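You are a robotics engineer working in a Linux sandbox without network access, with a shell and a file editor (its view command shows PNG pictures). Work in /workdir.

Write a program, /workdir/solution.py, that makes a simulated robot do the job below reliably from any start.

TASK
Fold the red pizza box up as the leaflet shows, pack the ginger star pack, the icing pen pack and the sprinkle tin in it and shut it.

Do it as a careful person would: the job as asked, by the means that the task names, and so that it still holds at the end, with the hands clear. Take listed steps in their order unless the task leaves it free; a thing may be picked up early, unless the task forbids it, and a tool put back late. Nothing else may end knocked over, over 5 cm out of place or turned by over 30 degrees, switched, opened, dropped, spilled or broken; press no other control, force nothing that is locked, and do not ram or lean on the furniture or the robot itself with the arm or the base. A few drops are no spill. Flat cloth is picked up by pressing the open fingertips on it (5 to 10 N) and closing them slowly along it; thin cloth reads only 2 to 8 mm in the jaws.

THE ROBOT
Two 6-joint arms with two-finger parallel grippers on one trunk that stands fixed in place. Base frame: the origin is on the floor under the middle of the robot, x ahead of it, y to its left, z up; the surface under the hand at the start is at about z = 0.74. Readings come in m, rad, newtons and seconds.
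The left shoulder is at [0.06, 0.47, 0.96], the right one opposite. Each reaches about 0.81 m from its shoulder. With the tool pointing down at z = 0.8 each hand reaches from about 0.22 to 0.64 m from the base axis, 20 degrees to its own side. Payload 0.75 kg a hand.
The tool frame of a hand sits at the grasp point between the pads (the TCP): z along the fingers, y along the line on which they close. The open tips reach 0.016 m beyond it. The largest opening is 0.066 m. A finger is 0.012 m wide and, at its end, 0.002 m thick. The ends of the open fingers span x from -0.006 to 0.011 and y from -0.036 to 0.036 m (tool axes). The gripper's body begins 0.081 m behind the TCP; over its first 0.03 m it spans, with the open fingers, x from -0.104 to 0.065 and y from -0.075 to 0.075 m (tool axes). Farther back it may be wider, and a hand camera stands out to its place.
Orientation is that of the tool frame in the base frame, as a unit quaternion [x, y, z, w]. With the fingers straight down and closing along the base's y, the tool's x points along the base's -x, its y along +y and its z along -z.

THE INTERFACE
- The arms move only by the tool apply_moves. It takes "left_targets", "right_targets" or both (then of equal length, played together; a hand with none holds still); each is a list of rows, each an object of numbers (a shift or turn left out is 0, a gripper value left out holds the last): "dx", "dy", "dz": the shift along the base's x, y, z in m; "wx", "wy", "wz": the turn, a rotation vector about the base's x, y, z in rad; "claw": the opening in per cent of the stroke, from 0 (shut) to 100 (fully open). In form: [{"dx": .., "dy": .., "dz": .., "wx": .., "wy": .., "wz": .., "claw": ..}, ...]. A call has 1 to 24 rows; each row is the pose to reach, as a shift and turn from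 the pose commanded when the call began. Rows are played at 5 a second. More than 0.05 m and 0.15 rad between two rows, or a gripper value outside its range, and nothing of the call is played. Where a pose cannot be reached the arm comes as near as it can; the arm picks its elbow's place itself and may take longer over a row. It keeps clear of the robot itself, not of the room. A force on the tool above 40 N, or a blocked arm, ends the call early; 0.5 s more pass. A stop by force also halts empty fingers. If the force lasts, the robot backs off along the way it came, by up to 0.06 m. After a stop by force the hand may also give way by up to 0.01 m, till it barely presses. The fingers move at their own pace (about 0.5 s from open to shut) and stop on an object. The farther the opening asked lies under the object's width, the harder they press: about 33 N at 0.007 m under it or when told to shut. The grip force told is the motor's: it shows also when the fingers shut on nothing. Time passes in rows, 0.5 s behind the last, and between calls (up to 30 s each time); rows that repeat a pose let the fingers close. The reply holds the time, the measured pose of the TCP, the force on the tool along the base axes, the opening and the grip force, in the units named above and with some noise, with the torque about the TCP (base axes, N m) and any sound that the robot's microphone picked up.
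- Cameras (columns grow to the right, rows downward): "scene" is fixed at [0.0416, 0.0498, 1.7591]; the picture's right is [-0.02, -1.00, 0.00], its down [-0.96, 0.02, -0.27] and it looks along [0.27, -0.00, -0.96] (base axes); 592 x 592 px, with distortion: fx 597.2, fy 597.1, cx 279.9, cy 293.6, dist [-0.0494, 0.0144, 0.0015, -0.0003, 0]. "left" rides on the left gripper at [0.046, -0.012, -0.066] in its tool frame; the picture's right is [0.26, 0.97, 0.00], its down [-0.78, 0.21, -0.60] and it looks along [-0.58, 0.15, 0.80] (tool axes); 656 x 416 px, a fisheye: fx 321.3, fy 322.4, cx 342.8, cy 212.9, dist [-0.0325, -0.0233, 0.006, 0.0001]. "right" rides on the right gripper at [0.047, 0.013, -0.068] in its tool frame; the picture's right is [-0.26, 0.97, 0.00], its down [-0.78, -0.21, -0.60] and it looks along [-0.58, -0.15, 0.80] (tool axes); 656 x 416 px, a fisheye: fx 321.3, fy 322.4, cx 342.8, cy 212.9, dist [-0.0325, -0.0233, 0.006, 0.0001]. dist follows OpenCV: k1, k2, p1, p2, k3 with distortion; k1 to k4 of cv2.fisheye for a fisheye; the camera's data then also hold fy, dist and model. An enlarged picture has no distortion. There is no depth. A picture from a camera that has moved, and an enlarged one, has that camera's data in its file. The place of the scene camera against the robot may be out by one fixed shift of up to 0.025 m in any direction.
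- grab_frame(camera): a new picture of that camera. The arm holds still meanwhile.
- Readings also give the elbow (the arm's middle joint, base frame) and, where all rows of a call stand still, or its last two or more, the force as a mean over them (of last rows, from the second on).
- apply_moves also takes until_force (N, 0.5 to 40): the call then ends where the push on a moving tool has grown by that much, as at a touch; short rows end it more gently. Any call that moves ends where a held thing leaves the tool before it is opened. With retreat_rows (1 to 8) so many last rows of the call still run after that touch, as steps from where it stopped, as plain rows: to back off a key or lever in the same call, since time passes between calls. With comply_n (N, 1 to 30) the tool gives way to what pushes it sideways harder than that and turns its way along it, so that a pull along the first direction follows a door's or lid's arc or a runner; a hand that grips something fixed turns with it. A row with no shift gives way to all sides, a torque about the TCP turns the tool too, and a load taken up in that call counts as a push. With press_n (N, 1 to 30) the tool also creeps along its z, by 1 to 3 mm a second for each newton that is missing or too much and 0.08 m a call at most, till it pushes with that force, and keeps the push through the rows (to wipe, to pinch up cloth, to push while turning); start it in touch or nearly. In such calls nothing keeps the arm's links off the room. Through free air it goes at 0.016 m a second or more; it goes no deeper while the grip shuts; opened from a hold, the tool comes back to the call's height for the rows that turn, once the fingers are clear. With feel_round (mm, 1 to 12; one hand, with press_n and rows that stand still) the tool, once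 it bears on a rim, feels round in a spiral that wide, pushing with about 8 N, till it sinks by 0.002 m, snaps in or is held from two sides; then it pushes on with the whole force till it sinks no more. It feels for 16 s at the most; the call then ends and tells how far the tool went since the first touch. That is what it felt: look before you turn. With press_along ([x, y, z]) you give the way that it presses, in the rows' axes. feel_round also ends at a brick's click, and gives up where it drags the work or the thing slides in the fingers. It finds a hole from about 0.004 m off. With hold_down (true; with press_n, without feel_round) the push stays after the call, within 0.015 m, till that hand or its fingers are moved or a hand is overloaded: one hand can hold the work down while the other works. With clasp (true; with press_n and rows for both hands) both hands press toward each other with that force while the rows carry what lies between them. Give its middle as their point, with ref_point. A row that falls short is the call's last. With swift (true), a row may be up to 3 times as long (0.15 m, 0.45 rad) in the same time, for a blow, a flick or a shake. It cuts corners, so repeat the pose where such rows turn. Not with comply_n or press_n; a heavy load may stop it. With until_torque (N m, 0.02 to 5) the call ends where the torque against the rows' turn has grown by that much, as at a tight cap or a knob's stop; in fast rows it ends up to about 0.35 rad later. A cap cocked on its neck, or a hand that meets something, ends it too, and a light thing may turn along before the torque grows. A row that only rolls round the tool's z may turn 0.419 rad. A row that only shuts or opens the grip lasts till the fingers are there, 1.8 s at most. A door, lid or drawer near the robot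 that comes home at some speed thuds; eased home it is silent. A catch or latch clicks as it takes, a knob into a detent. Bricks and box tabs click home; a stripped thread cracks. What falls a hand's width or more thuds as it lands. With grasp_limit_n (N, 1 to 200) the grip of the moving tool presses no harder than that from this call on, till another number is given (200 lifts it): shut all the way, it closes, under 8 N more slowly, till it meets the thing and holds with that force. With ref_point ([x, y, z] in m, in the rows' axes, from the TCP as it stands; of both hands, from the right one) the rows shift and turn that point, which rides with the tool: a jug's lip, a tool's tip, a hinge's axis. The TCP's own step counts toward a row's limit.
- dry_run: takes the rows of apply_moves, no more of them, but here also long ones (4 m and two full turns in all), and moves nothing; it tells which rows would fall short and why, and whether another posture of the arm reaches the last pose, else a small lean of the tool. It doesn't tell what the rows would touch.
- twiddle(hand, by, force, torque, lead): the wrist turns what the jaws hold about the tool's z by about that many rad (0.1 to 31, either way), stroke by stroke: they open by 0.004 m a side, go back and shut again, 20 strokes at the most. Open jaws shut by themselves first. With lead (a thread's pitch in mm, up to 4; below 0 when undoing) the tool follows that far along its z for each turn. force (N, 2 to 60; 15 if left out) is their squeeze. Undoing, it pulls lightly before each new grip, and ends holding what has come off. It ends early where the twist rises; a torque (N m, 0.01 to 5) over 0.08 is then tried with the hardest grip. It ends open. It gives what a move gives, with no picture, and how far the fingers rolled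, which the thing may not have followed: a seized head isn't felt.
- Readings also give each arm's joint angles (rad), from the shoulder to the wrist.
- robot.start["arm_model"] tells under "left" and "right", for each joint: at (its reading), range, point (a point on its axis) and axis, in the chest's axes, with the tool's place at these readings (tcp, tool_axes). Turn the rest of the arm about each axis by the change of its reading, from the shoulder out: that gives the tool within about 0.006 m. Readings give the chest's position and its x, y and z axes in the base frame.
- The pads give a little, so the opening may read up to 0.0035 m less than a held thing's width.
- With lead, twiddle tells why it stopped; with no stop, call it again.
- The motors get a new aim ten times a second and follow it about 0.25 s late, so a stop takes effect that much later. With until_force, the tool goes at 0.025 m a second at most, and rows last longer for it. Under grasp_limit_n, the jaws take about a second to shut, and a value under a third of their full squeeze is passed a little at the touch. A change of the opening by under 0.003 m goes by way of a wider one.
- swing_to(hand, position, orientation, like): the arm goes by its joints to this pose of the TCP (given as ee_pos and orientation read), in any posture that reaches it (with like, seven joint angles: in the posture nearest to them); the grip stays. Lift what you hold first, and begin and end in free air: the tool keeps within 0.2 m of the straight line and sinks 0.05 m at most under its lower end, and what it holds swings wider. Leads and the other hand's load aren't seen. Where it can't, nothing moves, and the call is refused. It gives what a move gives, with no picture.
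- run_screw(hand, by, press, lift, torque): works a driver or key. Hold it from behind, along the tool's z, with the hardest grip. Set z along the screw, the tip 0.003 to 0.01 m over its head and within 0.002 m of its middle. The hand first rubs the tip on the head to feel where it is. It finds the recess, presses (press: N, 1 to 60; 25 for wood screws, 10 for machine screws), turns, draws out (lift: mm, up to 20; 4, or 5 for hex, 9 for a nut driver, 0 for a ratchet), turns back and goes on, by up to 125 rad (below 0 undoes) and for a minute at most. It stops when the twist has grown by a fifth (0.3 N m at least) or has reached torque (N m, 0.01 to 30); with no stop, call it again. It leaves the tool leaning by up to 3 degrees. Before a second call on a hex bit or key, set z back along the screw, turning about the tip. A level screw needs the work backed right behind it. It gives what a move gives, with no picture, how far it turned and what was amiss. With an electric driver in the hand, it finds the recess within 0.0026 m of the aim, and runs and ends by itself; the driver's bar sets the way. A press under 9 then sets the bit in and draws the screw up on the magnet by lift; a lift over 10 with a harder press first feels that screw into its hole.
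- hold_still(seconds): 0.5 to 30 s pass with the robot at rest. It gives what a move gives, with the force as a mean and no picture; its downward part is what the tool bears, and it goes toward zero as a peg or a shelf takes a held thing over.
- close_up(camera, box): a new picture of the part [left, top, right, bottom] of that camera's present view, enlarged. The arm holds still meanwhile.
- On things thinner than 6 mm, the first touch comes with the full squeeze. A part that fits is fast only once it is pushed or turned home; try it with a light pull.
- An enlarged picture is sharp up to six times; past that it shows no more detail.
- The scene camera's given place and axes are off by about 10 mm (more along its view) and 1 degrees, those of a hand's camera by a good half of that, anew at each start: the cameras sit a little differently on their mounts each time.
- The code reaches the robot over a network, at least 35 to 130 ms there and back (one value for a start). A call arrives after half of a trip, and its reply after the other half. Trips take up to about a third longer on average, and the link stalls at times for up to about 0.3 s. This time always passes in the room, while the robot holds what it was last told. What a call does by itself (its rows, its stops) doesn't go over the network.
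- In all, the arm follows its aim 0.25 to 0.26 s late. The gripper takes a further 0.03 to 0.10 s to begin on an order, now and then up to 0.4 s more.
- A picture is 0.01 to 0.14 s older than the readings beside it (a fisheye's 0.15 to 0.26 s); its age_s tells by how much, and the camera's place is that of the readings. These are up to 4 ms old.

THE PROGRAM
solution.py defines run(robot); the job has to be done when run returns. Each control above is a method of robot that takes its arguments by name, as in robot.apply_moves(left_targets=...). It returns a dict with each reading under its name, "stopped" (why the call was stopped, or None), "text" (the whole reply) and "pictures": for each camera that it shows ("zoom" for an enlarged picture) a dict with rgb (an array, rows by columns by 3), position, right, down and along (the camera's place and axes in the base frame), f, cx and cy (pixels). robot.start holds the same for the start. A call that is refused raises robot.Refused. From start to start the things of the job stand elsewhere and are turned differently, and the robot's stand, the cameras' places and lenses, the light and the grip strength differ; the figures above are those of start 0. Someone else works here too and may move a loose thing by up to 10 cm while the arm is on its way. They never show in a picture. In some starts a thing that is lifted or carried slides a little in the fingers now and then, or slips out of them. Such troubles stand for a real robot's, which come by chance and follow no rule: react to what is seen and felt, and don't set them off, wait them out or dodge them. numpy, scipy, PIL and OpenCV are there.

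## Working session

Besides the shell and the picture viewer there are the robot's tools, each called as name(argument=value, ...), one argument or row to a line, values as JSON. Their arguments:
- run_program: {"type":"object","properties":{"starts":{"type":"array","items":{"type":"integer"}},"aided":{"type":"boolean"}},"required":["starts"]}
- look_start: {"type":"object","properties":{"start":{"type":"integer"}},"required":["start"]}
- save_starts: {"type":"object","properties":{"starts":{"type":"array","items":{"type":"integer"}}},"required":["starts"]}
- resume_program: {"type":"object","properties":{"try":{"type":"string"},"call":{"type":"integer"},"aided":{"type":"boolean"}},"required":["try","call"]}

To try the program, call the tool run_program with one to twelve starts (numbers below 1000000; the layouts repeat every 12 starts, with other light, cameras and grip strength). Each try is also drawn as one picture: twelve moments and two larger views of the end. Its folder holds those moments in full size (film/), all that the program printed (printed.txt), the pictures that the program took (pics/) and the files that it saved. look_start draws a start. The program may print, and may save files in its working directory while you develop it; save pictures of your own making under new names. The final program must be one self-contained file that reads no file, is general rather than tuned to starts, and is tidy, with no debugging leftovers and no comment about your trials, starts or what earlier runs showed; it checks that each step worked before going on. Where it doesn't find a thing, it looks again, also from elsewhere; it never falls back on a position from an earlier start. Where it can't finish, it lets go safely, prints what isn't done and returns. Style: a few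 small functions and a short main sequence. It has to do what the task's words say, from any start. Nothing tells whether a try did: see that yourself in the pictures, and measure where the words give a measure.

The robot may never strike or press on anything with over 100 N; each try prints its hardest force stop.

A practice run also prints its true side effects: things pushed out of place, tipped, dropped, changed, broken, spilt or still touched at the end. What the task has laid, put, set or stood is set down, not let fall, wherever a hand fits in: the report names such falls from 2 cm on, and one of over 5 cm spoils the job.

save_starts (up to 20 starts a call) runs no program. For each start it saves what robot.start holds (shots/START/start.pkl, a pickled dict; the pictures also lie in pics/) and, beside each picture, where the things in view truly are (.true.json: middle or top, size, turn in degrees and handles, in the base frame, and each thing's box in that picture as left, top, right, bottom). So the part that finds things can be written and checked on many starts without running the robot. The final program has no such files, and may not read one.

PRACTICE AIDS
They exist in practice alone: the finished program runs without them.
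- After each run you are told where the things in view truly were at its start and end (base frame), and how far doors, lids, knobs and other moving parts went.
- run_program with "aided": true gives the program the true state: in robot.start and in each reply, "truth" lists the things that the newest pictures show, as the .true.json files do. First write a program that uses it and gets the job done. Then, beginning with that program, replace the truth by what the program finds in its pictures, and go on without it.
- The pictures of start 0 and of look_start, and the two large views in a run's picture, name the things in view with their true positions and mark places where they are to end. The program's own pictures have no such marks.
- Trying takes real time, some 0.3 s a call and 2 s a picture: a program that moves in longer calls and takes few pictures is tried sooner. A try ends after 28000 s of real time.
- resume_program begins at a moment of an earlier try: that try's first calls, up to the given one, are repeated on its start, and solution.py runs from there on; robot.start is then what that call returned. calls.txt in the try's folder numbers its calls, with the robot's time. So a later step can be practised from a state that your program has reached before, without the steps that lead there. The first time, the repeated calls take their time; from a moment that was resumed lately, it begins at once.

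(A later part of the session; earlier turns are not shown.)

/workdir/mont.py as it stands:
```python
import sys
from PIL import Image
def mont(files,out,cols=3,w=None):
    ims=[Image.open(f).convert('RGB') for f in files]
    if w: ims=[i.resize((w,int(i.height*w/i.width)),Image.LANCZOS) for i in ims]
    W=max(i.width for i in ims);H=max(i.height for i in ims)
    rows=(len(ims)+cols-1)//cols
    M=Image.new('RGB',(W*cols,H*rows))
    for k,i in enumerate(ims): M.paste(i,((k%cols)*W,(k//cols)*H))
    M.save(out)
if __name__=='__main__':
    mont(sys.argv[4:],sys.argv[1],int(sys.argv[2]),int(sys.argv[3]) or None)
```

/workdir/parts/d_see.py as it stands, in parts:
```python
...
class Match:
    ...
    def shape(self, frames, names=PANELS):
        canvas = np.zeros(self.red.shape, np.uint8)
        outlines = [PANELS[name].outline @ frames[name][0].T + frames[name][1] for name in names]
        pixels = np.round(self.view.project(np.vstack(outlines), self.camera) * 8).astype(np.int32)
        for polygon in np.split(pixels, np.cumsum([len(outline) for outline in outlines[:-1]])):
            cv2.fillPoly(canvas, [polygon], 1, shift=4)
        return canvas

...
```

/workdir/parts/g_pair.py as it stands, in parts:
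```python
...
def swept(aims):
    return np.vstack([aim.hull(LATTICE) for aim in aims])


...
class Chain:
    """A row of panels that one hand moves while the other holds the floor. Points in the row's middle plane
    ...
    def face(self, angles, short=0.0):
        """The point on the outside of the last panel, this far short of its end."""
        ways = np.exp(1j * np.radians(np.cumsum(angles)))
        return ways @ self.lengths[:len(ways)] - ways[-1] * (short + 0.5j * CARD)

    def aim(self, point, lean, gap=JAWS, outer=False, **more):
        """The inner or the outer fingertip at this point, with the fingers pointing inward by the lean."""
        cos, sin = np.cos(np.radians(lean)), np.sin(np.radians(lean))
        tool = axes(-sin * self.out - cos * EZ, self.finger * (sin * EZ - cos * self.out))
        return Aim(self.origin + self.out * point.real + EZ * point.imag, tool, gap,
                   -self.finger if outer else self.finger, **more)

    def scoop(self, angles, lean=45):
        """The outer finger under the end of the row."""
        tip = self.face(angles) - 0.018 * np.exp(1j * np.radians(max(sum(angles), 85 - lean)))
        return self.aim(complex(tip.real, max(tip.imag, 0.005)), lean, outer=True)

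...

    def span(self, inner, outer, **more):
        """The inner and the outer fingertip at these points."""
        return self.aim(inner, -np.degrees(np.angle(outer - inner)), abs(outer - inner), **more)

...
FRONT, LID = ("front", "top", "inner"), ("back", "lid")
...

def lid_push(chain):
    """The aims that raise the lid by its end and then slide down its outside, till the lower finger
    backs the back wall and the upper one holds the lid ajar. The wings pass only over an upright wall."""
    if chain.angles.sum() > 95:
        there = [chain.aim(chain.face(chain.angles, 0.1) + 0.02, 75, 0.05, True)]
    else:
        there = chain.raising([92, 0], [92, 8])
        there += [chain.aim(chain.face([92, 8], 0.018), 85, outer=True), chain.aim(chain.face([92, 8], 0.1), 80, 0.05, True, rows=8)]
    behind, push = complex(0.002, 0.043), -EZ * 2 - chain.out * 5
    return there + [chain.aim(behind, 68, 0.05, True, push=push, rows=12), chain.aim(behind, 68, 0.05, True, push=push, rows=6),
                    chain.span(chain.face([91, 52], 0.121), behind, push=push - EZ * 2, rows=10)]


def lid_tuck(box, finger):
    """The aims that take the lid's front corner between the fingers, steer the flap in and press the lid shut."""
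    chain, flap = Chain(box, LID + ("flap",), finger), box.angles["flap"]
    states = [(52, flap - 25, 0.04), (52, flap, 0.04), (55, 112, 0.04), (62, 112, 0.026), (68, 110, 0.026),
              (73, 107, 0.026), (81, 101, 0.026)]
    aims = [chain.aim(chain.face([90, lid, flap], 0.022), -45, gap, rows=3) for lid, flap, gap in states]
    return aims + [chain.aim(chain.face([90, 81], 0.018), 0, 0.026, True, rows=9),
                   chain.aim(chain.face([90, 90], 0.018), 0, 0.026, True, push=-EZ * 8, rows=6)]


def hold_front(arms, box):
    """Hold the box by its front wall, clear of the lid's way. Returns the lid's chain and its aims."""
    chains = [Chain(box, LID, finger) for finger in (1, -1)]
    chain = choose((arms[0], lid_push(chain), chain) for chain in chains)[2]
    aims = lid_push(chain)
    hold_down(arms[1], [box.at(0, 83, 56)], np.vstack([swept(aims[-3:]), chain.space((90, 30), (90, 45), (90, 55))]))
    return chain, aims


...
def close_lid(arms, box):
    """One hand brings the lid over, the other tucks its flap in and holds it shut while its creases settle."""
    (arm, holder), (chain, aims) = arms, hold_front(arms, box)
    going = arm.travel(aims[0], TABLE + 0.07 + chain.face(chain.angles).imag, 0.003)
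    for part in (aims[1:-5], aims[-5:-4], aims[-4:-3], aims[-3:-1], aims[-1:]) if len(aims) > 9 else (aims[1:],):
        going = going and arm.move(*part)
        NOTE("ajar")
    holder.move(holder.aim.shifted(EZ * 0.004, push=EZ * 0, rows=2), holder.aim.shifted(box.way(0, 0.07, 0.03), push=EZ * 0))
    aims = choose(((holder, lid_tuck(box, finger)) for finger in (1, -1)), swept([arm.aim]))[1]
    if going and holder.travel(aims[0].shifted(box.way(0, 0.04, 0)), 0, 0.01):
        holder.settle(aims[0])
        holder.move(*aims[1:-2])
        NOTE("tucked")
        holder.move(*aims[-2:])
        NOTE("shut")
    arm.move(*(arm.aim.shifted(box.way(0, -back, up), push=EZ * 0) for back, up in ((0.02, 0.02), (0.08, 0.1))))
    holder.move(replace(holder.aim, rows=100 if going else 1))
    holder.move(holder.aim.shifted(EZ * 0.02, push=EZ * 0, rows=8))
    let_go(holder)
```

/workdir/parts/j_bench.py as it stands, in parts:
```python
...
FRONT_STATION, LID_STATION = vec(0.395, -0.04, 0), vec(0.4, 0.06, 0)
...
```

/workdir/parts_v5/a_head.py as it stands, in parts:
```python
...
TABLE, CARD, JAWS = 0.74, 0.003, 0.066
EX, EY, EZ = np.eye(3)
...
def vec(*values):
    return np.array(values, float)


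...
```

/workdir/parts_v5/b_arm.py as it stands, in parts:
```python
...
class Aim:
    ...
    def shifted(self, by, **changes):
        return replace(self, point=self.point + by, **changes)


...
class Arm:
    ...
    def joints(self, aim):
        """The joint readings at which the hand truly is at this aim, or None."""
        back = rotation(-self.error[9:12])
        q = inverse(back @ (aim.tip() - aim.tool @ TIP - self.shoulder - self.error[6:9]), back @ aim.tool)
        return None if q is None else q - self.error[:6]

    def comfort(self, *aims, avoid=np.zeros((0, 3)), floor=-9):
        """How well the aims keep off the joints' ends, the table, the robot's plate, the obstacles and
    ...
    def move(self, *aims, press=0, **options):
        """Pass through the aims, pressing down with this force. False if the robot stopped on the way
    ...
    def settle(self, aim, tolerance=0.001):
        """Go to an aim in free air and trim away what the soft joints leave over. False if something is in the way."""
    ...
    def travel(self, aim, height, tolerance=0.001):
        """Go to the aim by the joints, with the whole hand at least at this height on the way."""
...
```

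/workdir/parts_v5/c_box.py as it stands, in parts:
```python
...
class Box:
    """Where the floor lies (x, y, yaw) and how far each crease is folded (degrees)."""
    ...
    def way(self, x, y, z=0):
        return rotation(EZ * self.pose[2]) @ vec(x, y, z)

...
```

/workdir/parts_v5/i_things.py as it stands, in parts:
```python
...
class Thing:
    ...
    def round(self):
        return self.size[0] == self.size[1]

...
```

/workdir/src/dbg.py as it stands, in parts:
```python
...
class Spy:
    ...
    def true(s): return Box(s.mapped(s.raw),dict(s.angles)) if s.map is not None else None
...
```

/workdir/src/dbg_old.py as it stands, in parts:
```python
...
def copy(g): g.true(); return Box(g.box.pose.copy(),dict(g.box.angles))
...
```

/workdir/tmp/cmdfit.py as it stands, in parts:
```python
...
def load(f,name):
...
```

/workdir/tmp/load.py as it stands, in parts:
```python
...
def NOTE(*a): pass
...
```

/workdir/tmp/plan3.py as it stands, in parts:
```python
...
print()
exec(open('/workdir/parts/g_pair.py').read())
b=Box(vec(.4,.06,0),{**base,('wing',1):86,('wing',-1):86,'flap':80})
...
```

```bash
cd /workdir && for s in 60 62 63 64 66 67; do echo "=== $s"; awk '/lift_lid/{f=1} f' runs/051_start$s/log.txt | sed 's/.*lift_lid/lift_lid/' | cut -c1-200 | head -19; done
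```

```text
=== 60
lift_lid [c 0.4]
     lifted lid=12 flap=61 | r [  -2 -202  202] e[ 0 -3  0] w2 G33 F[-4 -8 -2] => #70 t2436 q0.87 403 68 1 back=12 lid=3 | T back=15 lid=-1 flap=72 | err [ 2 -4  0] ear+-=5 top=-7 ear--=5 ear-+=-5 lid
close_lid
     ajar lid=10 | r [  3 -43 222] e[ 1 -2  1] w66 G0 F[-4 -8  0]
     ajar  | r [  3 -62 232] e[0 0 2] w66 G0 F[0 0 3]
     ajar back=90 | r [  4 -74 145] e[1 0 3] w51 G0 F[-1  0  2]
     ajar ear+-=95 ear--=95 lid=20 | r [  0 -76  82] e[-2  6 14] w50 G0 F[ -8 -10  12]
     ajar lid=50 | r [ -2 -71  64] e[-3  4  1] w51 G1 F[ 0 -2 -1]
     tucked ear+-=90 ear--=90 lid=82 flap=108 | l [ 6 62 66] e[ 2  2 -1] w26 G1 F[1 0 3]
     shut lid=90 flap=90 | l [ 1 66 56] e[-2  2  0] w26 G1 F[-4  1 14] => #71 t2536 q0.78 403 72 2 back=89 lid=98 | T back=88 lid=92 | err [ 3 -3  0] top=-7 ear-+=-5 lid=7 flap=-13

END t2557 real2029 side+=90 back=88 front=90 ear+-=90 side-=90 ear++=90 top=90 ear--=90 inner=90 ear-+=90 lid=92 wing-=92 wing+=94 flap=88 true [-2. 37.] z16 yaw0 tilt0 true [-3. -8.] z13 yaw0 tilt0 t
=== 62
lift_lid [c 0.7]
     lifted lid=13 flap=68 | r [  -1 -193  203] e[1 1 2] w2 G33 F[ -6 -10  -2] => #64 t2332 q0.82 400 66 1 back=11 lid=6 | T back=16 lid=-1 flap=82 | err  top=-12 back=-5 lid=8
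close_lid
     ajar back=89 lid=10 | r [  2 -38 223] e[0 1 2] w66 G0 F[-5 -6 -1]
     ajar  | r [  1 -58 231] e[0 1 0] w66 G0 F[1 1 3]
     ajar  | r [  2 -71 145] e[0 1 4] w50 G0 F[0 0 4]
     ajar ear--=104 ear+-=105 lid=20 | r [  3 -75  87] e[ 2  6 19] w48 G0 F[ -8 -13  16]
     ajar lid=42 | r [  3 -67  77] e[ 2  6 14] w51 G0 F[ 0 -4  6]
     tucked ear--=90 ear+-=90 | l [-2 60 67] e[-1  0  0] w26 G0 F[ 2 -2  2]
     shut back=74 lid=55 | l [-15  75  49] e[ 7 20 -7] w27 G1 F[3 4 4] => #65 t2446 q0.84 410 69 -4 back=49 lid=22 | T back=45 lid=26 | err  top=-12 back=4 lid=-4 flap=6
close_lid
     ajar lid=35 | r [  2 -40 222] e[ 1 -1  1] w66 G0 F[-6 -7 -1]
     ajar  | r [  1 -60 230] e[ 0 -1  0] w66 G0 F[1 0 2]
     ajar back=72 lid=40 | r [  1 -73 143] e[0 0 1] w50 G0 F[-2 -1  3]
     ajar back=90 lid=45 | r [  0 -73  84] e[-2  8 16] w48 G0 F[-4 -8 13]
     ajar  | r [  0 -65  79] e[-1  8 17] w50 G0 F[-3 -7 10]
     tucked  | l [-3 62 68] e[0 0 1] w26 G0 F[ 1 -1  3]
     shut back=75 lid=56 | l [-15  84  50] e[ 9 24 -6] w26 G0 F[4 5 4] => #66 t2559 q0.73 423 70 -8 back=50 lid=23 | T back=46 lid=28 flap=85 | err [ 0 -2  0] top=-12 back=4 ear+-=4 lid=-5
close_lid
=== 63
lift_lid [c 0.7]
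     lifted lid=13 flap=66 | r [   1 -197  201] e[ 0 -1  0] w2 G28 F[-6 -9 -2] => #64 t2186 q0.72 400 72 0 back=7 lid=14 | T back=15 lid=-1 flap=77 | err  ear-+=-4 top=-11 back=-8 ear+-=6 lid=15 flap=
close_lid
     ajar lid=10 | r [  1 -40 221] e[ 0 -2  0] w66 G0 F[-5 -7 -1]
     ajar  | r [  2 -59 230] e[1 0 0] w66 G0 F[2 0 1]
     ajar back=90 | r [  1 -72 142] e[ 0 -1  0] w50 G1 F[-1 -2  3]
     ajar ear--=103 ear+-=103 lid=23 | r [  1 -74  86] e[ 1  6 19] w48 G0 F[ -7 -12  16]
     ajar lid=42 | r [  2 -65  78] e[ 2  7 15] w51 G0 F[-3 -6  8]
     tucked ear--=90 ear+-=90 | l [ 0 62 68] e[0 0 1] w27 G0 F[ 1 -2  2]
     shut back=74 lid=56 | l [-13  79  49] e[ 9 22 -7] w27 G0 F[4 4 4] => #65 t2299 q0.76 409 74 -5 back=49 lid=22 | T back=54 lid=26 flap=81 | err [ 0 -3  0] ear-+=-4 top=-11 back=-5 ear+-=6 lid=-4 f
close_lid
     ajar back=45 lid=35 | r [  2 -43 220] e[ 1 -3 -1] w66 G0 F[-6 -7  0]
     ajar  | r [  2 -62 229] e[ 1 -1 -1] w66 G0 F[0 1 2]
     ajar back=71 lid=40 | r [  1 -75 142] e[ 0 -1  1] w50 G0 F[-1  0  2]
     ajar back=90 lid=31 | r [  1 -77  79] e[ 0  5 11] w48 G0 F[-5 -9 10]
     ajar lid=44 | r [  1 -68  73] e[ 0  5 10] w50 G0 F[-2 -4  5]
     tucked back=85 lid=48 | l [-8 54 70] e[-1 -3  4] w26 G0 F[ 1 -2  2]
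     shut back=73 lid=56 | l [-19  76  53] e[ 9 22 -3] w26 G1 F[4 6 5] => #66 t2414 q0.87 421 71 -11 back=49 lid=24 | T back=53 lid=28 | err [ 0 -2  0] top=-11 back=-4 ear+-=6 lid=-4
close_lid [c 0.4]
=== 64
lift_lid [c 0.5]
     lifted lid=13 flap=66 | r [  -2 -198  200] e[-1 -1 -1] w2 G32 F[ -6 -10  -2] => #63 t2231 q0.76 400 72 1 back=3 lid=20 | T back=16 lid=-1 flap=78 | err [ 1 -3  0] top=-9 ear-+=-4 back=-13 lid=21 
close_lid
     ajar lid=57 | r [ -3 -45 223] e[ 0 -2  2] w66 G0 F[-6 -7 -1]
     ajar lid=63 | r [ -1 -64 233] e[ 2 -1  2] w66 G0 F[1 1 3]
     ajar lid=85 | r [ -2 -66 206] e[ 2 10 64] w46 G0 F[-11  -8  35] <STOP row 14 (right hand): the force on the tool passed its limit at 4>
     ajar wing-=107 lid=122 wing+=105 | r [ -5 -38 168] e[0 0 0] w47 G0 F[2 2 1]
     ajar  | r [ -5 -38 168] e[0 0 0] w47 G0 F[2 2 1] => #64 t2302 q0.85 402 75 3 back=12 lid=65 | T back=12 wing-=95 lid=65 wing+=95 | err [ 0 -2  0] top=-9 ear-+=-4 ear+-=4
close_lid
     ajar  | r [  0 -41 222] e[ 0 -1  1] w66 G0 F[-6 -6 -2]
     ajar lid=77 flap=90 | r [  2 -61 234] e[2 0 3] w66 G0 F[1 0 5] <STOP row 7 (right hand): the force on the tool passed its limit at 40>
     ajar flap=108 | r [  0 -62 231] e[0 0 0] w54 G0 F[-2 -3  3]
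     ajar  | r [  0 -62 231] e[0 0 0] w54 G0 F[-2 -3  3]
     ajar  | r [  0 -62 231] e[0 0 0] w54 G0 F[-2 -3  3] => #65 t2361 q0.85 402 74 3 back=2 lid=66 | T back=5 lid=62 flap=79 | err [ 1 -4  0] top=-9 lid=4 ear+-=5
close_lid
     ajar  | r [ -1 -42 221] e[-2 -1  0] w66 G0 F[-5 -6 -1]
     ajar lid=77 flap=92 | r [  2 -63 232] e[ 1 -2  2] w66 G0 F[1 2 3] <STOP row 7 (right hand): the force on the tool passed its limit at 42>
     ajar flap=108 | r [ -2 -63 231] e[0 0 0] w54 G0 F[-2 -2  4]
     ajar  | r [ -2 -63 231] e[0 0 0] w54 G0 F[-2 -2  4]
=== 66
lift_lid [c 0.7]
     lifted lid=12 flap=70 | r [   3 -198  202] e[ 1 -2  2] w2 G23 F[-4 -9 -2] => #61 t2348 q0.73 402 73 0 back=9 lid=13 | T back=16 lid=-1 flap=78 | err [ 2 -1  0] back=-7 top=-12 lid=14 flap=11 wing
close_lid
     ajar lid=42 | r [  0 -41 221] e[1 0 0] w66 G0 F[-6 -7  0]
     ajar  | r [  0 -62 230] e[ 1 -1  0] w66 G0 F[1 1 3]
     ajar back=70 | r [  0 -76 144] e[ 2 -1  2] w50 G0 F[ 0 -1  4]
     ajar ear--=96 back=91 lid=33 ear+-=96 | r [ -3 -75  83] e[ 0  7 15] w48 G0 F[ -7 -11  14]
     ajar lid=42 | r [ -3 -65  78] e[ 0  9 15] w50 G0 F[-3 -7  9]
     tucked ear--=90 back=87 lid=46 ear+-=90 flap=83 | l [-9 57 69] e[ 0 -1  2] w26 G0 F[ 0 -1  2] <STOP row 15 (left hand): the force on the tool passed its limit at 40>
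     shut back=75 lid=51 wing+=89 | l [-13  77  73] e[0 0 0] w26 G0 F[-1  2 -4] => #62 t2463 q0.80 429 84 -4 back=51 lid=22 | T back=48 lid=28 | err [ 1 -3  0] top=-13 lid=-5
carry_box => #63 t2496 q0.74 403 61 0  | T back=44 | err [ 1 -4  0] ear--=4 back=5 top=-13 lid=-6 flap=5 wing+=4
close_lid
     ajar lid=37 | r [  3 -41 223] e[2 1 2] w66 G0 F[-5 -6 -1]
     ajar  | r [  3 -62 232] e[2 0 1] w66 G0 F[1 1 3]
     ajar back=70 lid=41 | r [  3 -75 143] e[2 0 2] w50 G0 F[0 0 3]
     ajar back=90 lid=45 | r [ -1 -73  84] e[-2 10 16] w48 G0 F[-6 -9 13]
     ajar  | r [ -1 -64  79] e[-2 10 16] w51 G0 F[-4 -4  7]
     tucked lid=49 | l [-7 67 69] e[2 4 2] w26 G0 F[1 0 2]
     shut wing-=90 back=75 lid=56 | l [-17  82  50] e[10 21 -6] w26 G0 F[1 5 4] => #64 t2610 q0.82 417 62 -4 back=52 lid=28 | T back=50 lid=32 | err [ 1 -3  0] ear--=5 top=-13 lid=-5
=== 67
lift_lid [c 0.5]
     lifted lid=14 flap=66 | r [   1 -196  203] e[3 1 2] w2 G33 F[-6 -8 -2] => #75 t2627 q0.76 400 64 1 back=8 lid=11 | T back=15 lid=-1 flap=78 | err  ear-+=-4 back=-6 top=-10 inner=4 lid=12 flap=7
close_lid
     ajar lid=10 | r [  2 -37 222] e[1 1 0] w66 G0 F[-5 -6 -1]
     ajar  | r [  2 -59 231] e[1 0 1] w66 G0 F[1 0 2]
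     ajar back=90 | r [  3 -72 146] e[2 0 4] w50 G0 F[0 0 4]
     ajar ear--=100 lid=21 ear+-=100 | r [  6 -75  86] e[ 5  6 18] w49 G0 F[ -5 -12  15]
     ajar lid=42 | r [  5 -64  79] e[ 5  8 16] w50 G0 F[-1 -5  8]
     tucked ear--=90 ear+-=90 | l [ 0 63 69] e[1 0 2] w27 G0 F[ 1 -1  2]
     shut back=75 lid=56 | l [-9 83 52] e[11 24 -4] w27 G0 F[4 5 6] => #76 t2740 q0.83 406 68 -3 back=48 lid=23 | T back=54 lid=26 | err [ 0 -2  0] ear-+=-4 back=-6 top=-10 inner=4 flap=5
close_lid
     ajar back=45 lid=35 | r [  1 -42 222] e[ 1 -2  1] w66 G0 F[-6 -7 -1]
     ajar  | r [  0 -60 232] e[0 1 1] w66 G0 F[0 1 2]
     ajar back=71 lid=39 | r [  2 -76 146] e[ 2 -2  4] w49 G0 F[1 1 3]
     ajar back=90 lid=36 | r [ -1 -76  81] e[-1  6 14] w48 G0 F[-6 -8 12]
     ajar lid=53 | r [ -3 -72  61] e[-4  2 -2] w51 G0 F[ 0 -1 -3]
     tucked back=87 lid=85 flap=108 | l [ 2 58 67] e[2 1 0] w26 G1 F[2 0 3]
     shut back=90 lid=90 flap=90 | l [-1 65 56] e[-2  1  0] w26 G0 F[-4  0 15] => #77 t2851 q0.74 406 74 -3 back=89 lid=87 | T back=88 lid=91 | err [-1 -2  0] side-=5 ear-+=-4 top=-10 inner=5 lid=-4
```

```bash
cd /workdir && cp -r parts parts_v6 && python3 - <<'E'
p='parts/g_pair.py'; s=open(p).read()
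old=s[s.index("    def scoop(self, angles, lean=45):"):s.index("    def span(self, inner, outer")]
new='''    def scoop(self, angles, under):
        """The outer finger this far under the end of the row."""
        tip = self.face(angles) - under * np.exp(1j * np.radians(max(sum(angles), 40)))
        return complex(tip.real, max(tip.imag, 0.005))

    def raising(self, upright, folded, slack=0.0):
        """The aims that scoop the row up to the first set of angles and push it on to the second.
        Its end may lie off its place by the slack."""
        angles = np.vstack([np.linspace(self.angles, upright, 22), np.linspace(upright, folded, 9)])
        tips = [self.scoop(a, 0.018 + slack) for a in angles]
        low = 1j * max(tips[0].imag - slack, 0.005)
        return [self.aim(self.face(self.angles).real + 0.009 + slack + low, 30, outer=True),
                self.aim(tips[0].real + low, 45, outer=True, rows=5)] + [self.aim(tip, 45, outer=True) for tip in tips]

'''
s=s.replace(old,new)
old=s[s.index("def lid_push(chain):"):s.index("def hold_front(arms, box):")]
new='''def lid_push(chain):
    """The aims that raise the lid by its end and then slide down its outside, till the upper finger holds it
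    ajar and the lower one backs the back wall. The wings pass only over an upright wall."""
    upright, gap = [92, 8], 0.051
    if chain.angles.sum() > 95:
        there = [chain.aim(chain.face(upright, 0.05) + 0.07, 46, gap)]
    else:
        there = chain.raising([92, 0], upright, 0.012)
        there += [chain.aim(chain.face(upright, 0.03), 85, outer=True), chain.aim(chain.face(upright, 0.1), 83, gap, True, rows=8)]
    return there + [chain.aim(chain.face(upright, 0.05), 46, gap, rows=6),
                    chain.aim(chain.face([91, 25], 0.117), 46, gap, push=-EZ * 4 - chain.out * 3, rows=10),
                    chain.span(chain.face([91, 50], 0.121), complex(0.002, 0.043), push=-EZ * 6 - chain.out * 4, rows=10)]


def lid_tuck(box, finger):
    """The aims that come down astride the lid's front corner, steer the flap in and press the lid shut."""
    chain = Chain(box, LID + ("flap",), finger)
    aims = [chain.aim(chain.face([90, lid], 0.02), -4, 0.042, True, rows=5) for lid in (28, 40, 52)]
    aims.append(chain.aim(chain.face([90, 54, 100], 0.022), -22, 0.031, rows=5))
    aims += [chain.aim(chain.face([90, lid, flap], 0.022), -45, 0.026, rows=3)
             for lid, flap in ((57, 112), (62, 112), (68, 110), (73, 107), (81, 101))]
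    return aims + [chain.aim(chain.face([90, 81], 0.018), 0, 0.026, True, rows=9),
                   chain.aim(chain.face([90, 90], 0.018), 0, 0.026, True, push=-EZ * 8, rows=6)]


'''
s=s.replace(old,new)
s=s.replace("for part in (aims[1:-5], aims[-5:-4], aims[-4:-3], aims[-3:-1], aims[-1:]) if len(aims) > 9 else (aims[1:],):","for part in (aims[1:-5], aims[-5:-2], aims[-2:-1], aims[-1:]) if len(aims) > 9 else (aims[1:],):")
s=s.replace('''    if going and holder.travel(aims[0].shifted(box.way(0, 0.04, 0)), 0, 0.01):
        holder.settle(aims[0])
        holder.move(*aims[1:-2])
''','''    if going and holder.travel(aims[0], TABLE + 0.21, 0.002):
        holder.move(*aims[1:3])
        NOTE("astride")
        holder.move(*aims[3:5])
        NOTE("bent")
        holder.move(*aims[5:-2])
''')
open(p,'w').write(s)
E
cat tmp/plan4.py; cat tmp/dry.py | head -80; cat tmp/load.py
```

```text
import sys; sys.path.insert(0,'/workdir/tmp')
from load import *
m=Mock(1); R,L=Arm(m,'right'),Arm(m,'left'); R.other,L.other=L,R
A={**{('side',s):90 for s in(1,-1)},**{('ear',s,e):90 for s in(1,-1) for e in(1,-1)},'front':90,'top':90,'inner':90,('wing',1):90,('wing',-1):90,'flap':80}
for st in((16,0),(44,21),(80,50)):
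  for dx in(0,.02,-.02):
    box=Box(LID_STATION+vec(dx,0,0),{**A,'back':st[0],'lid':st[1]})
    for f in(1,-1):
        c=Chain(box,LID,f); aims=lid_push(c); print(st,dx,f,round(R.comfort(*aims),2),[round(R.comfort(a),1) for a in aims[::6]+aims[-5:]])
# offline smoke test: python3 tmp/dry.py [layout]  (ideal arm; fake box folds by script); needs ./mk.sh log
import pickle,numpy as np,os,sys,json,glob
os.chdir('/workdir/tmp')
exec(open('/workdir/solution.py').read().replace("open('log.txt','w')","sys.stdout"))
N=int(sys.argv[1]); TT={}
for f in glob.glob(f'/workdir/shots/{N}/pics/*.true.json'):
    j=json.load(open(f)); TT.update({t['name']:t for t in (j['things'] if isinstance(j,dict) else j)})
class Fake:
    Refused=type("Refused",(Exception,),{})
    def __init__(s,n):
        s.start=pickle.load(open(f'/workdir/shots/{n}/start.pkl','rb')); s.start['truth']=[]; s.r=dict(s.start,stopped=None,text=''); s.n=0
    def apply_moves(s,left_targets=None,right_targets=None,**k):
        s.n+=1
        for nm_,rows in(('left',left_targets),('right',right_targets)):
            if not rows: continue
            assert len(rows)<=24; prev=np.zeros(6)
            for r in rows:
                v=np.array([r[k] for k in('dx','dy','dz','wx','wy','wz')]); assert np.linalg.norm((v-prev)[:3])<.05,(v,prev); assert np.linalg.norm(rotvec(rotation(v[3:])@rotation(prev[3:]).T))<.15; prev=v
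            a=G.bench.arms[nm_=='left']; tcp,tool=forward(a.q)[:2]
            s.r=dict(s.r); s.r[nm_+'_ee_pos']=tcp+a.shoulder; s.r[nm_+'_orientation']=Rotation.from_matrix(tool).as_quat(); s.r[nm_+'_grip_width']=a.aim.gap; s.r[nm_+'_gripper_force']=a.aim.squeeze*3400; s.r['time_s']+=len(rows)*.2+.5
            d=a.other.aim.distance(a.aim.hull(LATTICE))
            if d<.015: print(' <NEAR %.0f>'%(d*1e3),end='')
        return s.r
    def grab_frame(s,camera): return dict(pictures=s.start['pictures'],truth=[])
    def hold_still(s,seconds): return s.r
t=TT['red pizza box']; A={}
def survey(arm): arm.mask=np.ones((416,656),np.float32); return Box(vec(*t['centre'][:2],(np.radians(t['yaw']+180)+np.pi)%(2*np.pi)-np.pi)),[]
def fit_arm(*a): return 0
def record(*a,**k): G.records.append(0)
search_box=lambda views,box,loose: box.bent({**{k:0 for k in loose},**A})
fit_box=lambda views,box:(box,.9)
def after(name,fx):
    f=globals()[name]
    def w(*a,**k): r=f(*a,**k); fx(*a); return r
    globals()[name]=w
after('raise_flap',lambda a,b,n:A.update({n:min(A.get(n,0)+(20 if A.get(n,0)<30 else 45),83)})); after('press_side',lambda a,b,n:A.update({n:88})); after('turn_ear',lambda a,b,n:A.update({n:88}))
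S=[(40,20,6),(52,56,35),(90,80,99)]; after('roll_front',lambda *a:A.update(zip(FRONT,S.pop(0)))); after('seat_tabs',lambda a,b:setattr(a[0],'clicks',2))
L=[(60,30),(85,55),(90,90)]; after('lift_lid',lambda *a:A.update(back=14,lid=4)); after('close_lid',lambda *a:A.update(zip(LID,L.pop(0))))
_tr=transfer
def transfer(arm,box,thing,aims): _tr(arm,box,thing,aims)
def spot(self,view,foot=0):
    G.thing=self
    if self.pose is None: self.pose=vec(*TT[self.name]['centre'][:2],np.radians(TT[self.name]['yaw']))
    return 0.001
Thing.spot=spot
rb=Fake(N); run(rb); print(rb.n,'calls',rb.r['time_s'])
import pickle,glob,sys
exec(''.join(open(f).read() for f in sorted(glob.glob('/workdir/parts/[a-z]_*.py')))+open('/workdir/src/dbg.py').read().replace("open('log.txt','w')","sys.stdout").split('_look=Arm.look')[0])
def NOTE(*a): pass
def SEEN(*a): pass
class Mock:
    def __init__(s,n=10): s.start=pickle.load(open(f'/workdir/shots/{n}/start.pkl','rb')) if not isinstance(n,dict) else n
def restore(path,n=10,name='right'):
    d=pickle.load(open(path,'rb')); m=Mock(n); arm=Arm(m,name); arm.error=d['error']; arm.mask=d['mask']
    return arm,[View(dict(m.start['pictures'][name],rgb=v['rgb']),arm,v['q']) for v in d['views']],d
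class Run:
    """records of a run folder"""
    def __init__(s,folder):
        s.folder=glob.glob(f'/workdir/runs/{folder}')[0]; s.d=d=pickle.load(open(s.folder+'/records.pkl','rb')); s.records=d['records']; m=Mock(d['start']); s.arms={n:Arm(m,n) for n in('right','left')}
        for n,a in s.arms.items(): a.error,a.mask=d['arms'][n][0],d['arms'][n][1].astype(np.float32)
        s.files=sorted((f for f in glob.glob(s.folder+'/pics/*.png') if '/000_' not in f),key=lambda f:int(os.path.basename(f).split('_')[0]))
    def views(s,i): return [View(dict(s.d['start']['pictures'][n],rgb=cv2.imread(s.files[k-1])[...,::-1].copy()),s.arms[n],q) for n,q,k in s.records[i]['views']]
    def show(s,*ids,out='/workdir/tmp/m.png',plain=False):
        ims=[v.rgb[...,::-1] if plain or 'box' not in s.records[i] else draw(v,Box(*s.records[i]['box'])) for i in ids for v in s.views(i)]
        ims+=[ims[0]*0]*(len(ims)%2); cv2.imwrite(out,np.vstack([np.hstack(ims[i:i+2]) for i in range(0,len(ims),2)]))
```

```bash
cd /workdir && cat >> tmp/plan4.py <<'E'
for dx,dy in((0,0),(.02,-.02),(-.02,.02),(.02,0)):
    box=Box(LID_STATION+vec(dx,dy,0),{**A,'back':16,'lid':0})
    for f in(1,-1):
        aims=lid_tuck(box,f); av=swept([lid_push(Chain(box,LID,1))[-1]]); print('tuck',dx,dy,f,round(L.comfort(*aims,avoid=av),2),[round(L.comfort(a,avoid=av),1) for a in aims], L.joints(aims[0].shifted(EZ*.03)))
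for a in lid_tuck(Box(vec(0,0,0),A),1): print((a.tip(1)-vec(0,0,TABLE))[1:]*1e3,(a.tip(-1)-vec(0,0,TABLE))[1:]*1e3)
E
python3 tmp/plan4.py; tail -c 1500 runs/051_start69/log.txt; echo; awk '/lift_lid/{f=1} f' runs/051_start71/log.txt | sed 's/.*lift_lid/lift_lid/' | cut -c1-200 | head -30
```

```text
(16, 0) 0 1 1.2 [1.2, 1.2, 1.2, 1.2, 1.2, 1.2, 1.2, 1.2, 1.2, 1.2, 1.2, 1.2]
(16, 0) 0 -1 -9 [np.float64(0.6), np.float64(1.0), np.float64(-0.0), np.float64(-0.1), np.float64(0.6), np.float64(0.7), np.float64(0.4), 1.2, 1.2, np.float64(-0.5), np.float64(0.4), np.float64(0.6)]
(16, 0) 0.02 1 1.2 [1.2, 1.2, 1.2, 1.2, 1.2, 1.2, 1.2, 1.2, 1.2, 1.2, 1.2, 1.2]
(16, 0) 0.02 -1 -9 [np.float64(0.5), np.float64(0.9), np.float64(-0.1), np.float64(-0.0), np.float64(0.6), np.float64(0.7), np.float64(0.2), 1.2, 1.2, np.float64(-0.4), np.float64(0.2), np.float64(0.4)]
(16, 0) -0.02 1 1.14 [1.2, 1.2, 1.2, 1.2, 1.2, 1.2, 1.2, 1.2, np.float64(1.1), 1.2, 1.2, 1.2]
(16, 0) -0.02 -1 -9 [np.float64(0.7), np.float64(1.1), np.float64(0.0), np.float64(-0.1), np.float64(0.5), np.float64(0.7), np.float64(0.5), 1.2, np.float64(1.1), np.float64(-0.4), np.float64(0.5), np.float64(0.8)]
(44, 21) 0 1 1.2 [1.2, 1.2, 1.2, 1.2, 1.2, 1.2, 1.2, 1.2, 1.2, 1.2, 1.2, 1.2]
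(44, 21) 0 -1 -9 [np.float64(0.5), np.float64(-0.4), np.float64(-0.0), np.float64(0.3), np.float64(0.6), np.float64(0.7), np.float64(0.4), 1.2, 1.2, np.float64(-0.5), np.float64(0.4), np.float64(0.6)]
(44, 21) 0.02 1 1.2 [1.2, 1.2, 1.2, 1.2, 1.2, 1.2, 1.2, 1.2, 1.2, 1.2, 1.2, 1.2]
(44, 21) 0.02 -1 -9 [np.float64(0.4), np.float64(-0.3), np.float64(-0.0), np.float64(0.3), np.float64(0.6), np.float64(0.7), np.float64(0.2), 1.2, 1.2, np.float64(-0.4), np.float64(0.2), np.float64(0.4)]
(44, 21) -0.02 1 1.14 [1.2, 1.2, 1.2, 1.2, 1.2, 1.2, 1.2, 1.2, np.float64(1.1), 1.2, 1.2, 1.2]
(44, 21) -0.02 -1 -9 [np.float64(0.5), np.float64(-0.4), np.float64(-0.0), np.float64(0.3), np.float64(0.5), np.float64(0.7), np.float64(0.5), 1.2, np.float64(1.1), np.float64(-0.4), np.float64(0.5), np.float64(0.8)]
(80, 50) 0 1 1.2 [1.2, 1.2, 1.2, 1.2, 1.2]
(80, 50) 0 -1 -0.46 [np.float64(0.2), np.float64(0.2), np.float64(-0.5), np.float64(0.4), np.float64(0.6)]
(80, 50) 0.02 1 1.2 [1.2, 1.2, 1.2, 1.2, 1.2]
(80, 50) 0.02 -1 -9 [np.float64(0.1), np.float64(0.1), np.float64(-0.4), np.float64(0.2), np.float64(0.4)]
(80, 50) -0.02 1 1.2 [1.2, 1.2, 1.2, 1.2, 1.2]
(80, 50) -0.02 -1 -0.39 [np.float64(0.2), np.float64(0.2), np.float64(-0.4), np.float64(0.5), np.float64(0.8)]
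tuck 0 0 1 1.2 [1.2, 1.2, 1.2, 1.2, 1.2, 1.2, 1.2, 1.2, 1.2, 1.2, 1.2] [-0.8541  0.6222  0.9567 -0.0459  1.5101 -0.8525]
tuck 0 0 -1 -9 [1.2, 1.2, 1.2, np.float64(1.2), np.float64(0.4), np.float64(0.6), np.float64(0.8), np.float64(1.0), 1.2, 1.2, 1.2] [-0.8649  0.5998  0.9957 -0.0454  1.4931  2.279 ]
tuck 0.02 -0.02 1 0.98 [np.float64(1.0), 1.2, 1.2, 1.2, 1.2, 1.2, 1.2, 1.2, 1.2, 1.2, 1.2] [-0.8506  0.7815  0.6703 -0.0461  1.6373 -0.8549]
tuck 0.02 -0.02 -1 -9 [np.float64(1.1), 1.2, 1.2, 1.2, np.float64(0.1), np.float64(0.3), np.float64(0.5), np.float64(0.7), np.float64(1.0), 1.2, 1.2] [-0.8608  0.7488  0.7304 -0.0455  1.6094  2.2779]
tuck -0.02 0.02 1 1.2 [1.2, 1.2, 1.2, 1.2, 1.2, 1.2, 1.2, 1.2, 1.2, 1.2, 1.2] [-0.858   0.501   1.1629 -0.0461  1.425  -0.8525]
tuck -0.02 0.02 -1 -9 [1.2, 1.2, 1.2, np.float64(1.1), np.float64(0.6), np.float64(0.8), np.float64(1.1), 1.2, 1.2, 1.2, 1.2] [-0.8695  0.4822  1.1939 -0.0456  1.4123  2.2781]
tuck 0.02 0 1 1.2 [1.2, 1.2, 1.2, 1.2, 1.2, 1.2, 1.2, 1.2, 1.2, 1.2, 1.2] [-0.826   0.6899  0.8371 -0.0473  1.5633 -0.8269]
tuck 0.02 0 -1 -9 [1.2, 1.2, 1.2, np.float64(1.1), np.float64(0.3), np.float64(0.5), np.float64(0.7), np.float64(0.9), np.float64(1.2), 1.2, 1.2] [-0.8362  0.6635  0.8841 -0.0468  1.5422  2.3055]
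[ 21.3016 178.7125] [-20.5961 181.6423]
[ 46.2958 162.232 ] [  4.3981 165.1617]
[ 67.3173 140.915 ] [ 25.4196 143.8447]
[ 56.6554 131.041 ] [ 27.9127 142.6538]
[ 56.0985 121.781 ] [ 37.7137 140.1658]
[ 61.4198 109.0967] [ 43.035  127.4815]
[67.0938 93.4017] [ 48.709  111.7865]
[71.0689 79.9151] [52.6842 98.2998]
[75.4116 57.6913] [57.0268 76.0761]
[82.6777 78.6958] [56.6777 78.6958]
[84.7 56. ] [58.7 56. ]
    tucked ear--=90 ear+-=90 | l [ 2 64 67] e[ 0 -1  0] w26 G0 F[ 0 -1  2] <STOP row 15 (left hand): the force on the tool passed its limit at 40>
     shut back=75 lid=56 flap=113 | l [ 0 84 81] e[0 0 0] w26 G0 F[1 1 3] => #64 t2249 q0.82 415 76 -4 back=51 lid=27 | T back=50 lid=30 flap=79 | err [ 0 -2  0] ear-+=-4 ear+-=4 top=-12 flap=10
close_lid
     ajar back=47 lid=37 | r [  1 -42 222] e[ 0 -2  1] w66 G0 F[-7 -6 -1]
     ajar  | r [  1 -61 231] e[ 0 -1  0] w66 G0 F[1 0 2]
     ajar back=69 lid=43 | r [  2 -74 143] e[ 1 -1  2] w50 G0 F[1 1 3]
     ajar back=90 lid=39 | r [ -1 -74  82] e[-2  7 15] w48 G0 F[-6 -9 13]
     ajar lid=52 | r [ -4 -72  62] e[-5  2 -1] w51 G0 F[-3 -6  0]
     tucked back=87 lid=85 flap=111 | l [ 2 60 67] e[1 1 0] w24 G2 F[1 0 3]
     shut lid=92 flap=88 | l [-1 65 56] e[-2  0  0] w26 G0 F[-2 -1 15] => #65 t2358 q0.74 415 80 -4 back=90 lid=86 | T back=88 lid=92 | err [ 0 -3  0] side-=4 lid=-6 top=-13
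close_lid
     ajar flap=85 | r [-10 -57  75] e[-10  15  12] w49 G0 F[-2  1  8]
     tucked  | l [-1 65 66] e[-1  0 -1] w26 G0 F[1 0 2]
     shut  | l [-3 72 56] e[-3  2  0] w27 G1 F[-4 -1 16] => #66 t2455 q0.72 417 79 -3 back=90 lid=89 | T back=88 lid=94 | err [ 0 -2  0] side-=6 wing-=5 side+=-4 lid=-5 top=-13 flap=4

END t2475 real2008 side-=90 ear--=90 back=88 ear-+=90 front=90 wing-=88 side+=90 lid=94 ear+-=90 top=91 inner=88 flap=85 wing+=92 ear++=90 true [-4. 37.] z16 yaw-0 tilt0 true [-3. -8.] z13 yaw-0 tilt0 true [ -3. -59.] z16 yaw-61 tilt0

lift_lid [c 0.7]
     lifted lid=15 flap=69 | r [  -1 -199  202] e[ 0 -2  1] w2 G30 F[ -6 -11  -2] => #65 t2404 q0.83 403 67 2 back=10 lid=6 | T back=15 lid=-1 flap=81 | err [ 2 -1  0] top=-11 back=-5 ear+-=5 lid=7
close_lid
     ajar lid=10 | r [  5 -40 221] e[ 3 -1  0] w66 G0 F[-6 -7  0]
     ajar  | r [  5 -60 231] e[4 0 0] w66 G0 F[2 0 2]
     ajar back=90 | r [  6 -71 143] e[5 1 2] w50 G1 F[ 1 -1  3]
     ajar ear--=103 ear+-=103 lid=21 | r [  6 -73  89] e[ 5  8 22] w48 G0 F[ -7 -11  15]
     ajar lid=39 | r [  7 -70  77] e[ 6  4 14] w52 G1 F[ -4 -10  10]
     tucked ear--=98 ear+-=97 | l [ 3 60 66] e[ 0  1 -1] w26 G0 F[ 2 -1  2]
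     shut ear--=90 back=79 ear+-=90 lid=47 | l [-8 75 54] e[10 20 -2] w26 G1 F[ 2  3 14] => #66 t2518 q0.77 416 71 -2 back=45 lid=24 | T back=56 lid=22 flap=84 | err [ 2 -3  0] top=-11 back=-11 ear+-=
close_lid
     ajar back=45 lid=31 | r [  4 -42 222] e[ 2 -2  1] w66 G0 F[-6 -6 -2]
     ajar  | r [  4 -62 231] e[ 2 -1  1] w66 G0 F[1 2 3]
     ajar back=75 lid=34 | r [  6 -75 146] e[ 4 -1  5] w50 G0 F[1 1 3]
     ajar back=90 | r [  1 -75  84] e[-1  7 16] w48 G0 F[-6 -9 12]
     ajar ear--=93 ear+-=93 lid=40 | r [ -2 -78  67] e[ 1 -2  4] w51 G0 F[ -6 -13   6]
     tucked ear--=90 ear+-=90 | l [-3 45 68] e[-4 -5  1] w26 G0 F[0 0 2]
     shut lid=25 | l [-9 56 48] e[-1  7 -8] w26 G0 F[1 1 3] => #67 t2631 q0.83 424 91 -4 back=47 lid=19 | T back=51 lid=22 flap=91 | err [ 2 -2  0] top=-11 back=-4 ear+-=4 wing-=-5
carry_box => #68 t2664 q0.90 402 61 1  | T back=44 | err [ 2 -3  0] top=-12 ear+-=4
close_lid
     ajar lid=30 | r [  2 -45 221] e[ 0 -4  0] w66 G0 F[-6 -7 -1]
     ajar  | r [  3 -66 230] e[ 1 -4  0] w66 G0 F[2 0 3]
     ajar back=74 lid=33 | r [  3 -78 143] e[ 1 -4  1] w50 G0 F[1 0 2]
     ajar back=89 lid=28 | r [ -2 -79  70] e[-4  3  2] w50 G0 F[-5 -5  3]
     ajar ear--=93 ear+-=93 lid=40 | r [ -3 -80  66] e[-1 -4  3] w50 G0 F[ -7 -13   7]
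     tucked ear--=90 ear+-=90 | l [ 0 45 67] e[-1 -2  1] w26 G0 F[ 1 -1  2]
     shut lid=25 | l [-5 58 47] e[ 1 10 -9] w26 G0 F[2 1 2] => #69 t2776 q0.84 408 83 -0 back=49 lid=17 | T back=50 lid=22 | err [ 2 -3  1] top=-12 ear--=4 ear+-=5 lid=-4
close_lid
     ajar back=45 lid=31 | r [  4 -41 220] e[ 2 -1 -1] w66 G0 F[-6 -8  0]
     ajar  | r [  6 -61 230] e[ 4  0 -1] w66 G0 F[0 0 2]
```

look_start(
  start=8,
)

```text
time_s: 0.0
left_ee_pos: [0.3476, 0.0591, 0.9891]
left_orientation: [0.002, 1.0, 0.01, -0.006]
left_ft_force: [0.6, 0.6, 0.7]
left_ft_torque: [-0.01, -0.01, 0.01]
left_grip_width: 0.0665
left_gripper_force: 0.0
left_joint angles: [0.96, 0.543, 0.0, 1.019, 0.0, 1.602, 0.956]
left_elbow: [0.178, 0.3033, 1.1847]
right_ee_pos: [0.4347, -0.3991, 1.0598]
right_orientation: [-0.001, 1.0, -0.003, -0.01]
right_ft_force: [-0.6, -0.1, 0.0]
right_ft_torque: [0.04, -0.02, -0.01]
right_grip_width: 0.0659
right_gripper_force: 0.1
right_joint angles: [0.188, 0.087, 0.0, 1.464, -0.002, 1.611, 0.185]
right_elbow: [0.1449, -0.4543, 1.2542]
chest position: [-0.0002, 0.0001, 0.9599]
chest axes: [[1.0, 0.0, 0.0], [0.0, 1.0, 0.0], [0.0, 0.0, 1.0]]
pictures: runs/052_start8/pics/000_scene.png, runs/052_start8/pics/000_right.png, runs/052_start8/pics/000_left.png
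```

View /workdir/runs/052_start8/pics/000_scene.png

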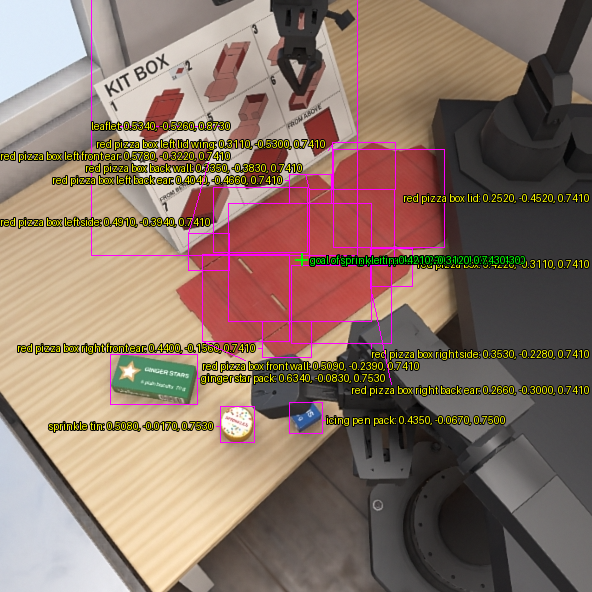

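```bash
cd /workdir && ls shots; python3 - <<'E'
import json,glob
for n in (8,20,32,44):
    TT={}
    for f in glob.glob(f'/workdir/shots/{n}/pics/*.true.json'):
        j=json.load(open(f)); TT.update({t['name']:t for t in (j['things'] if isinstance(j,dict) else j)})
    print(n,[(k,v.get('centre'),v.get('yaw'),v.get('size')) for k,v in TT.items() if not k.startswith('red pizza box ')])
E
ls shots/20/pics; python3 mont.py tmp/m.png 3 560 shots/20/pics/*scene.png shots/32/pics/*scene.png shots/44/pics/*scene.png shots/8/pics/*right.png shots/8/pics/*left.png shots/20/pics/*right.png
```

```text
0
1
10
11
12
13
2
20
24
3
32
4
44
5
6
7
8
9
8 [('red pizza box', [0.422, -0.311, 0.741], 130.0, [0.163, 0.173, 0.003]), ('ginger star pack', [0.634, -0.083, 0.753], 172.0, [0.115, 0.052, 0.026]), ('icing pen pack', [0.435, -0.067, 0.75], 125.0, [0.11, 0.038, 0.02]), ('sprinkle tin', [0.508, -0.017, 0.753], 161.0, [0.046, 0.046, 0.026]), ('leaflet', [0.534, -0.526, 0.873], -137.0, [0.42, 0.193, 0.265])]
20 [('red pizza box', [0.422, -0.311, 0.741], 130.0, [0.163, 0.173, 0.003]), ('ginger star pack', [0.634, -0.083, 0.753], 172.0, [0.115, 0.052, 0.026]), ('icing pen pack', [0.435, -0.067, 0.75], 125.0, [0.11, 0.038, 0.02]), ('sprinkle tin', [0.508, -0.017, 0.753], 161.0, [0.046, 0.046, 0.026]), ('leaflet', [0.534, -0.526, 0.873], -137.0, [0.42, 0.193, 0.265])]
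32 [('red pizza box', [0.422, -0.311, 0.741], 130.0, [0.163, 0.173, 0.003]), ('ginger star pack', [0.634, -0.083, 0.753], 172.0, [0.115, 0.052, 0.026]), ('icing pen pack', [0.435, -0.067, 0.75], 125.0, [0.11, 0.038, 0.02]), ('sprinkle tin', [0.508, -0.017, 0.753], 161.0, [0.046, 0.046, 0.026]), ('leaflet', [0.534, -0.526, 0.873], -137.0, [0.42, 0.193, 0.265])]
44 [('red pizza box', [0.422, -0.311, 0.741], 130.0, [0.163, 0.173, 0.003]), ('ginger star pack', [0.634, -0.083, 0.753], 172.0, [0.115, 0.052, 0.026]), ('icing pen pack', [0.435, -0.067, 0.75], 125.0, [0.11, 0.038, 0.02]), ('sprinkle tin', [0.508, -0.017, 0.753], 161.0, [0.046, 0.046, 0.026]), ('leaflet', [0.534, -0.526, 0.873], -137.0, [0.42, 0.193, 0.265])]
000_left.json
000_left.png
000_left.true.json
000_right.json
000_right.png
000_right.true.json
000_scene.json
000_scene.png
000_scene.true.json
```

```bash
cd /workdir && cat > tmp/topmap.py <<'E'
import pickle,sys,numpy as np,cv2
ims=[]
for n in sys.argv[1:]:
    s=pickle.load(open(f'/workdir/shots/{n}/start.pkl','rb')); p=s['pictures']['scene']
    xs=np.arange(0.95,-0.05,-0.002); ys=np.arange(0.6,-0.9,-0.002)
    P=np.stack(np.broadcast_arrays(xs[:,None],ys[None],0.74),-1)-p['position']
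    R=np.array([p['right'],p['down'],p['along']]); L=P@R.T
    K=np.array([[p['f'],0,p['cx']],[0,p.get('fy',p['f']),p['cy']],[0,0,1]])
    uv=cv2.projectPoints(L.reshape(-1,3),np.zeros(3),np.zeros(3),K,np.array(p.get('dist',[0]*5),float))[0].reshape(L.shape[:2]+(2,)).astype(np.float32)
    im=cv2.remap(np.array(p['rgb'])[...,::-1].copy(),uv,None,cv2.INTER_LINEAR)
    for x in np.arange(0,1,.1): r=int((0.95-x)/.002); cv2.line(im,(0,r),(750,r),(255,255,0),1); cv2.putText(im,'%.1f'%x,(2,r-2),0,.4,(0,255,255))
    for y in np.arange(-.8,.6,.1): c=int((0.6-y)/.002); cv2.line(im,(c,0),(c,500),(255,255,0),1); cv2.putText(im,'%.1f'%y,(c+2,12),0,.4,(0,255,255))
    ims.append(im)
ims+=[ims[0]*0]*(len(ims)%2)
cv2.imwrite('/workdir/tmp/m.png',np.vstack([np.hstack(ims[i:i+2]) for i in range(0,len(ims),2)]))
E
python3 tmp/topmap.py 8 20 32 44
```

```text
(no output)
```

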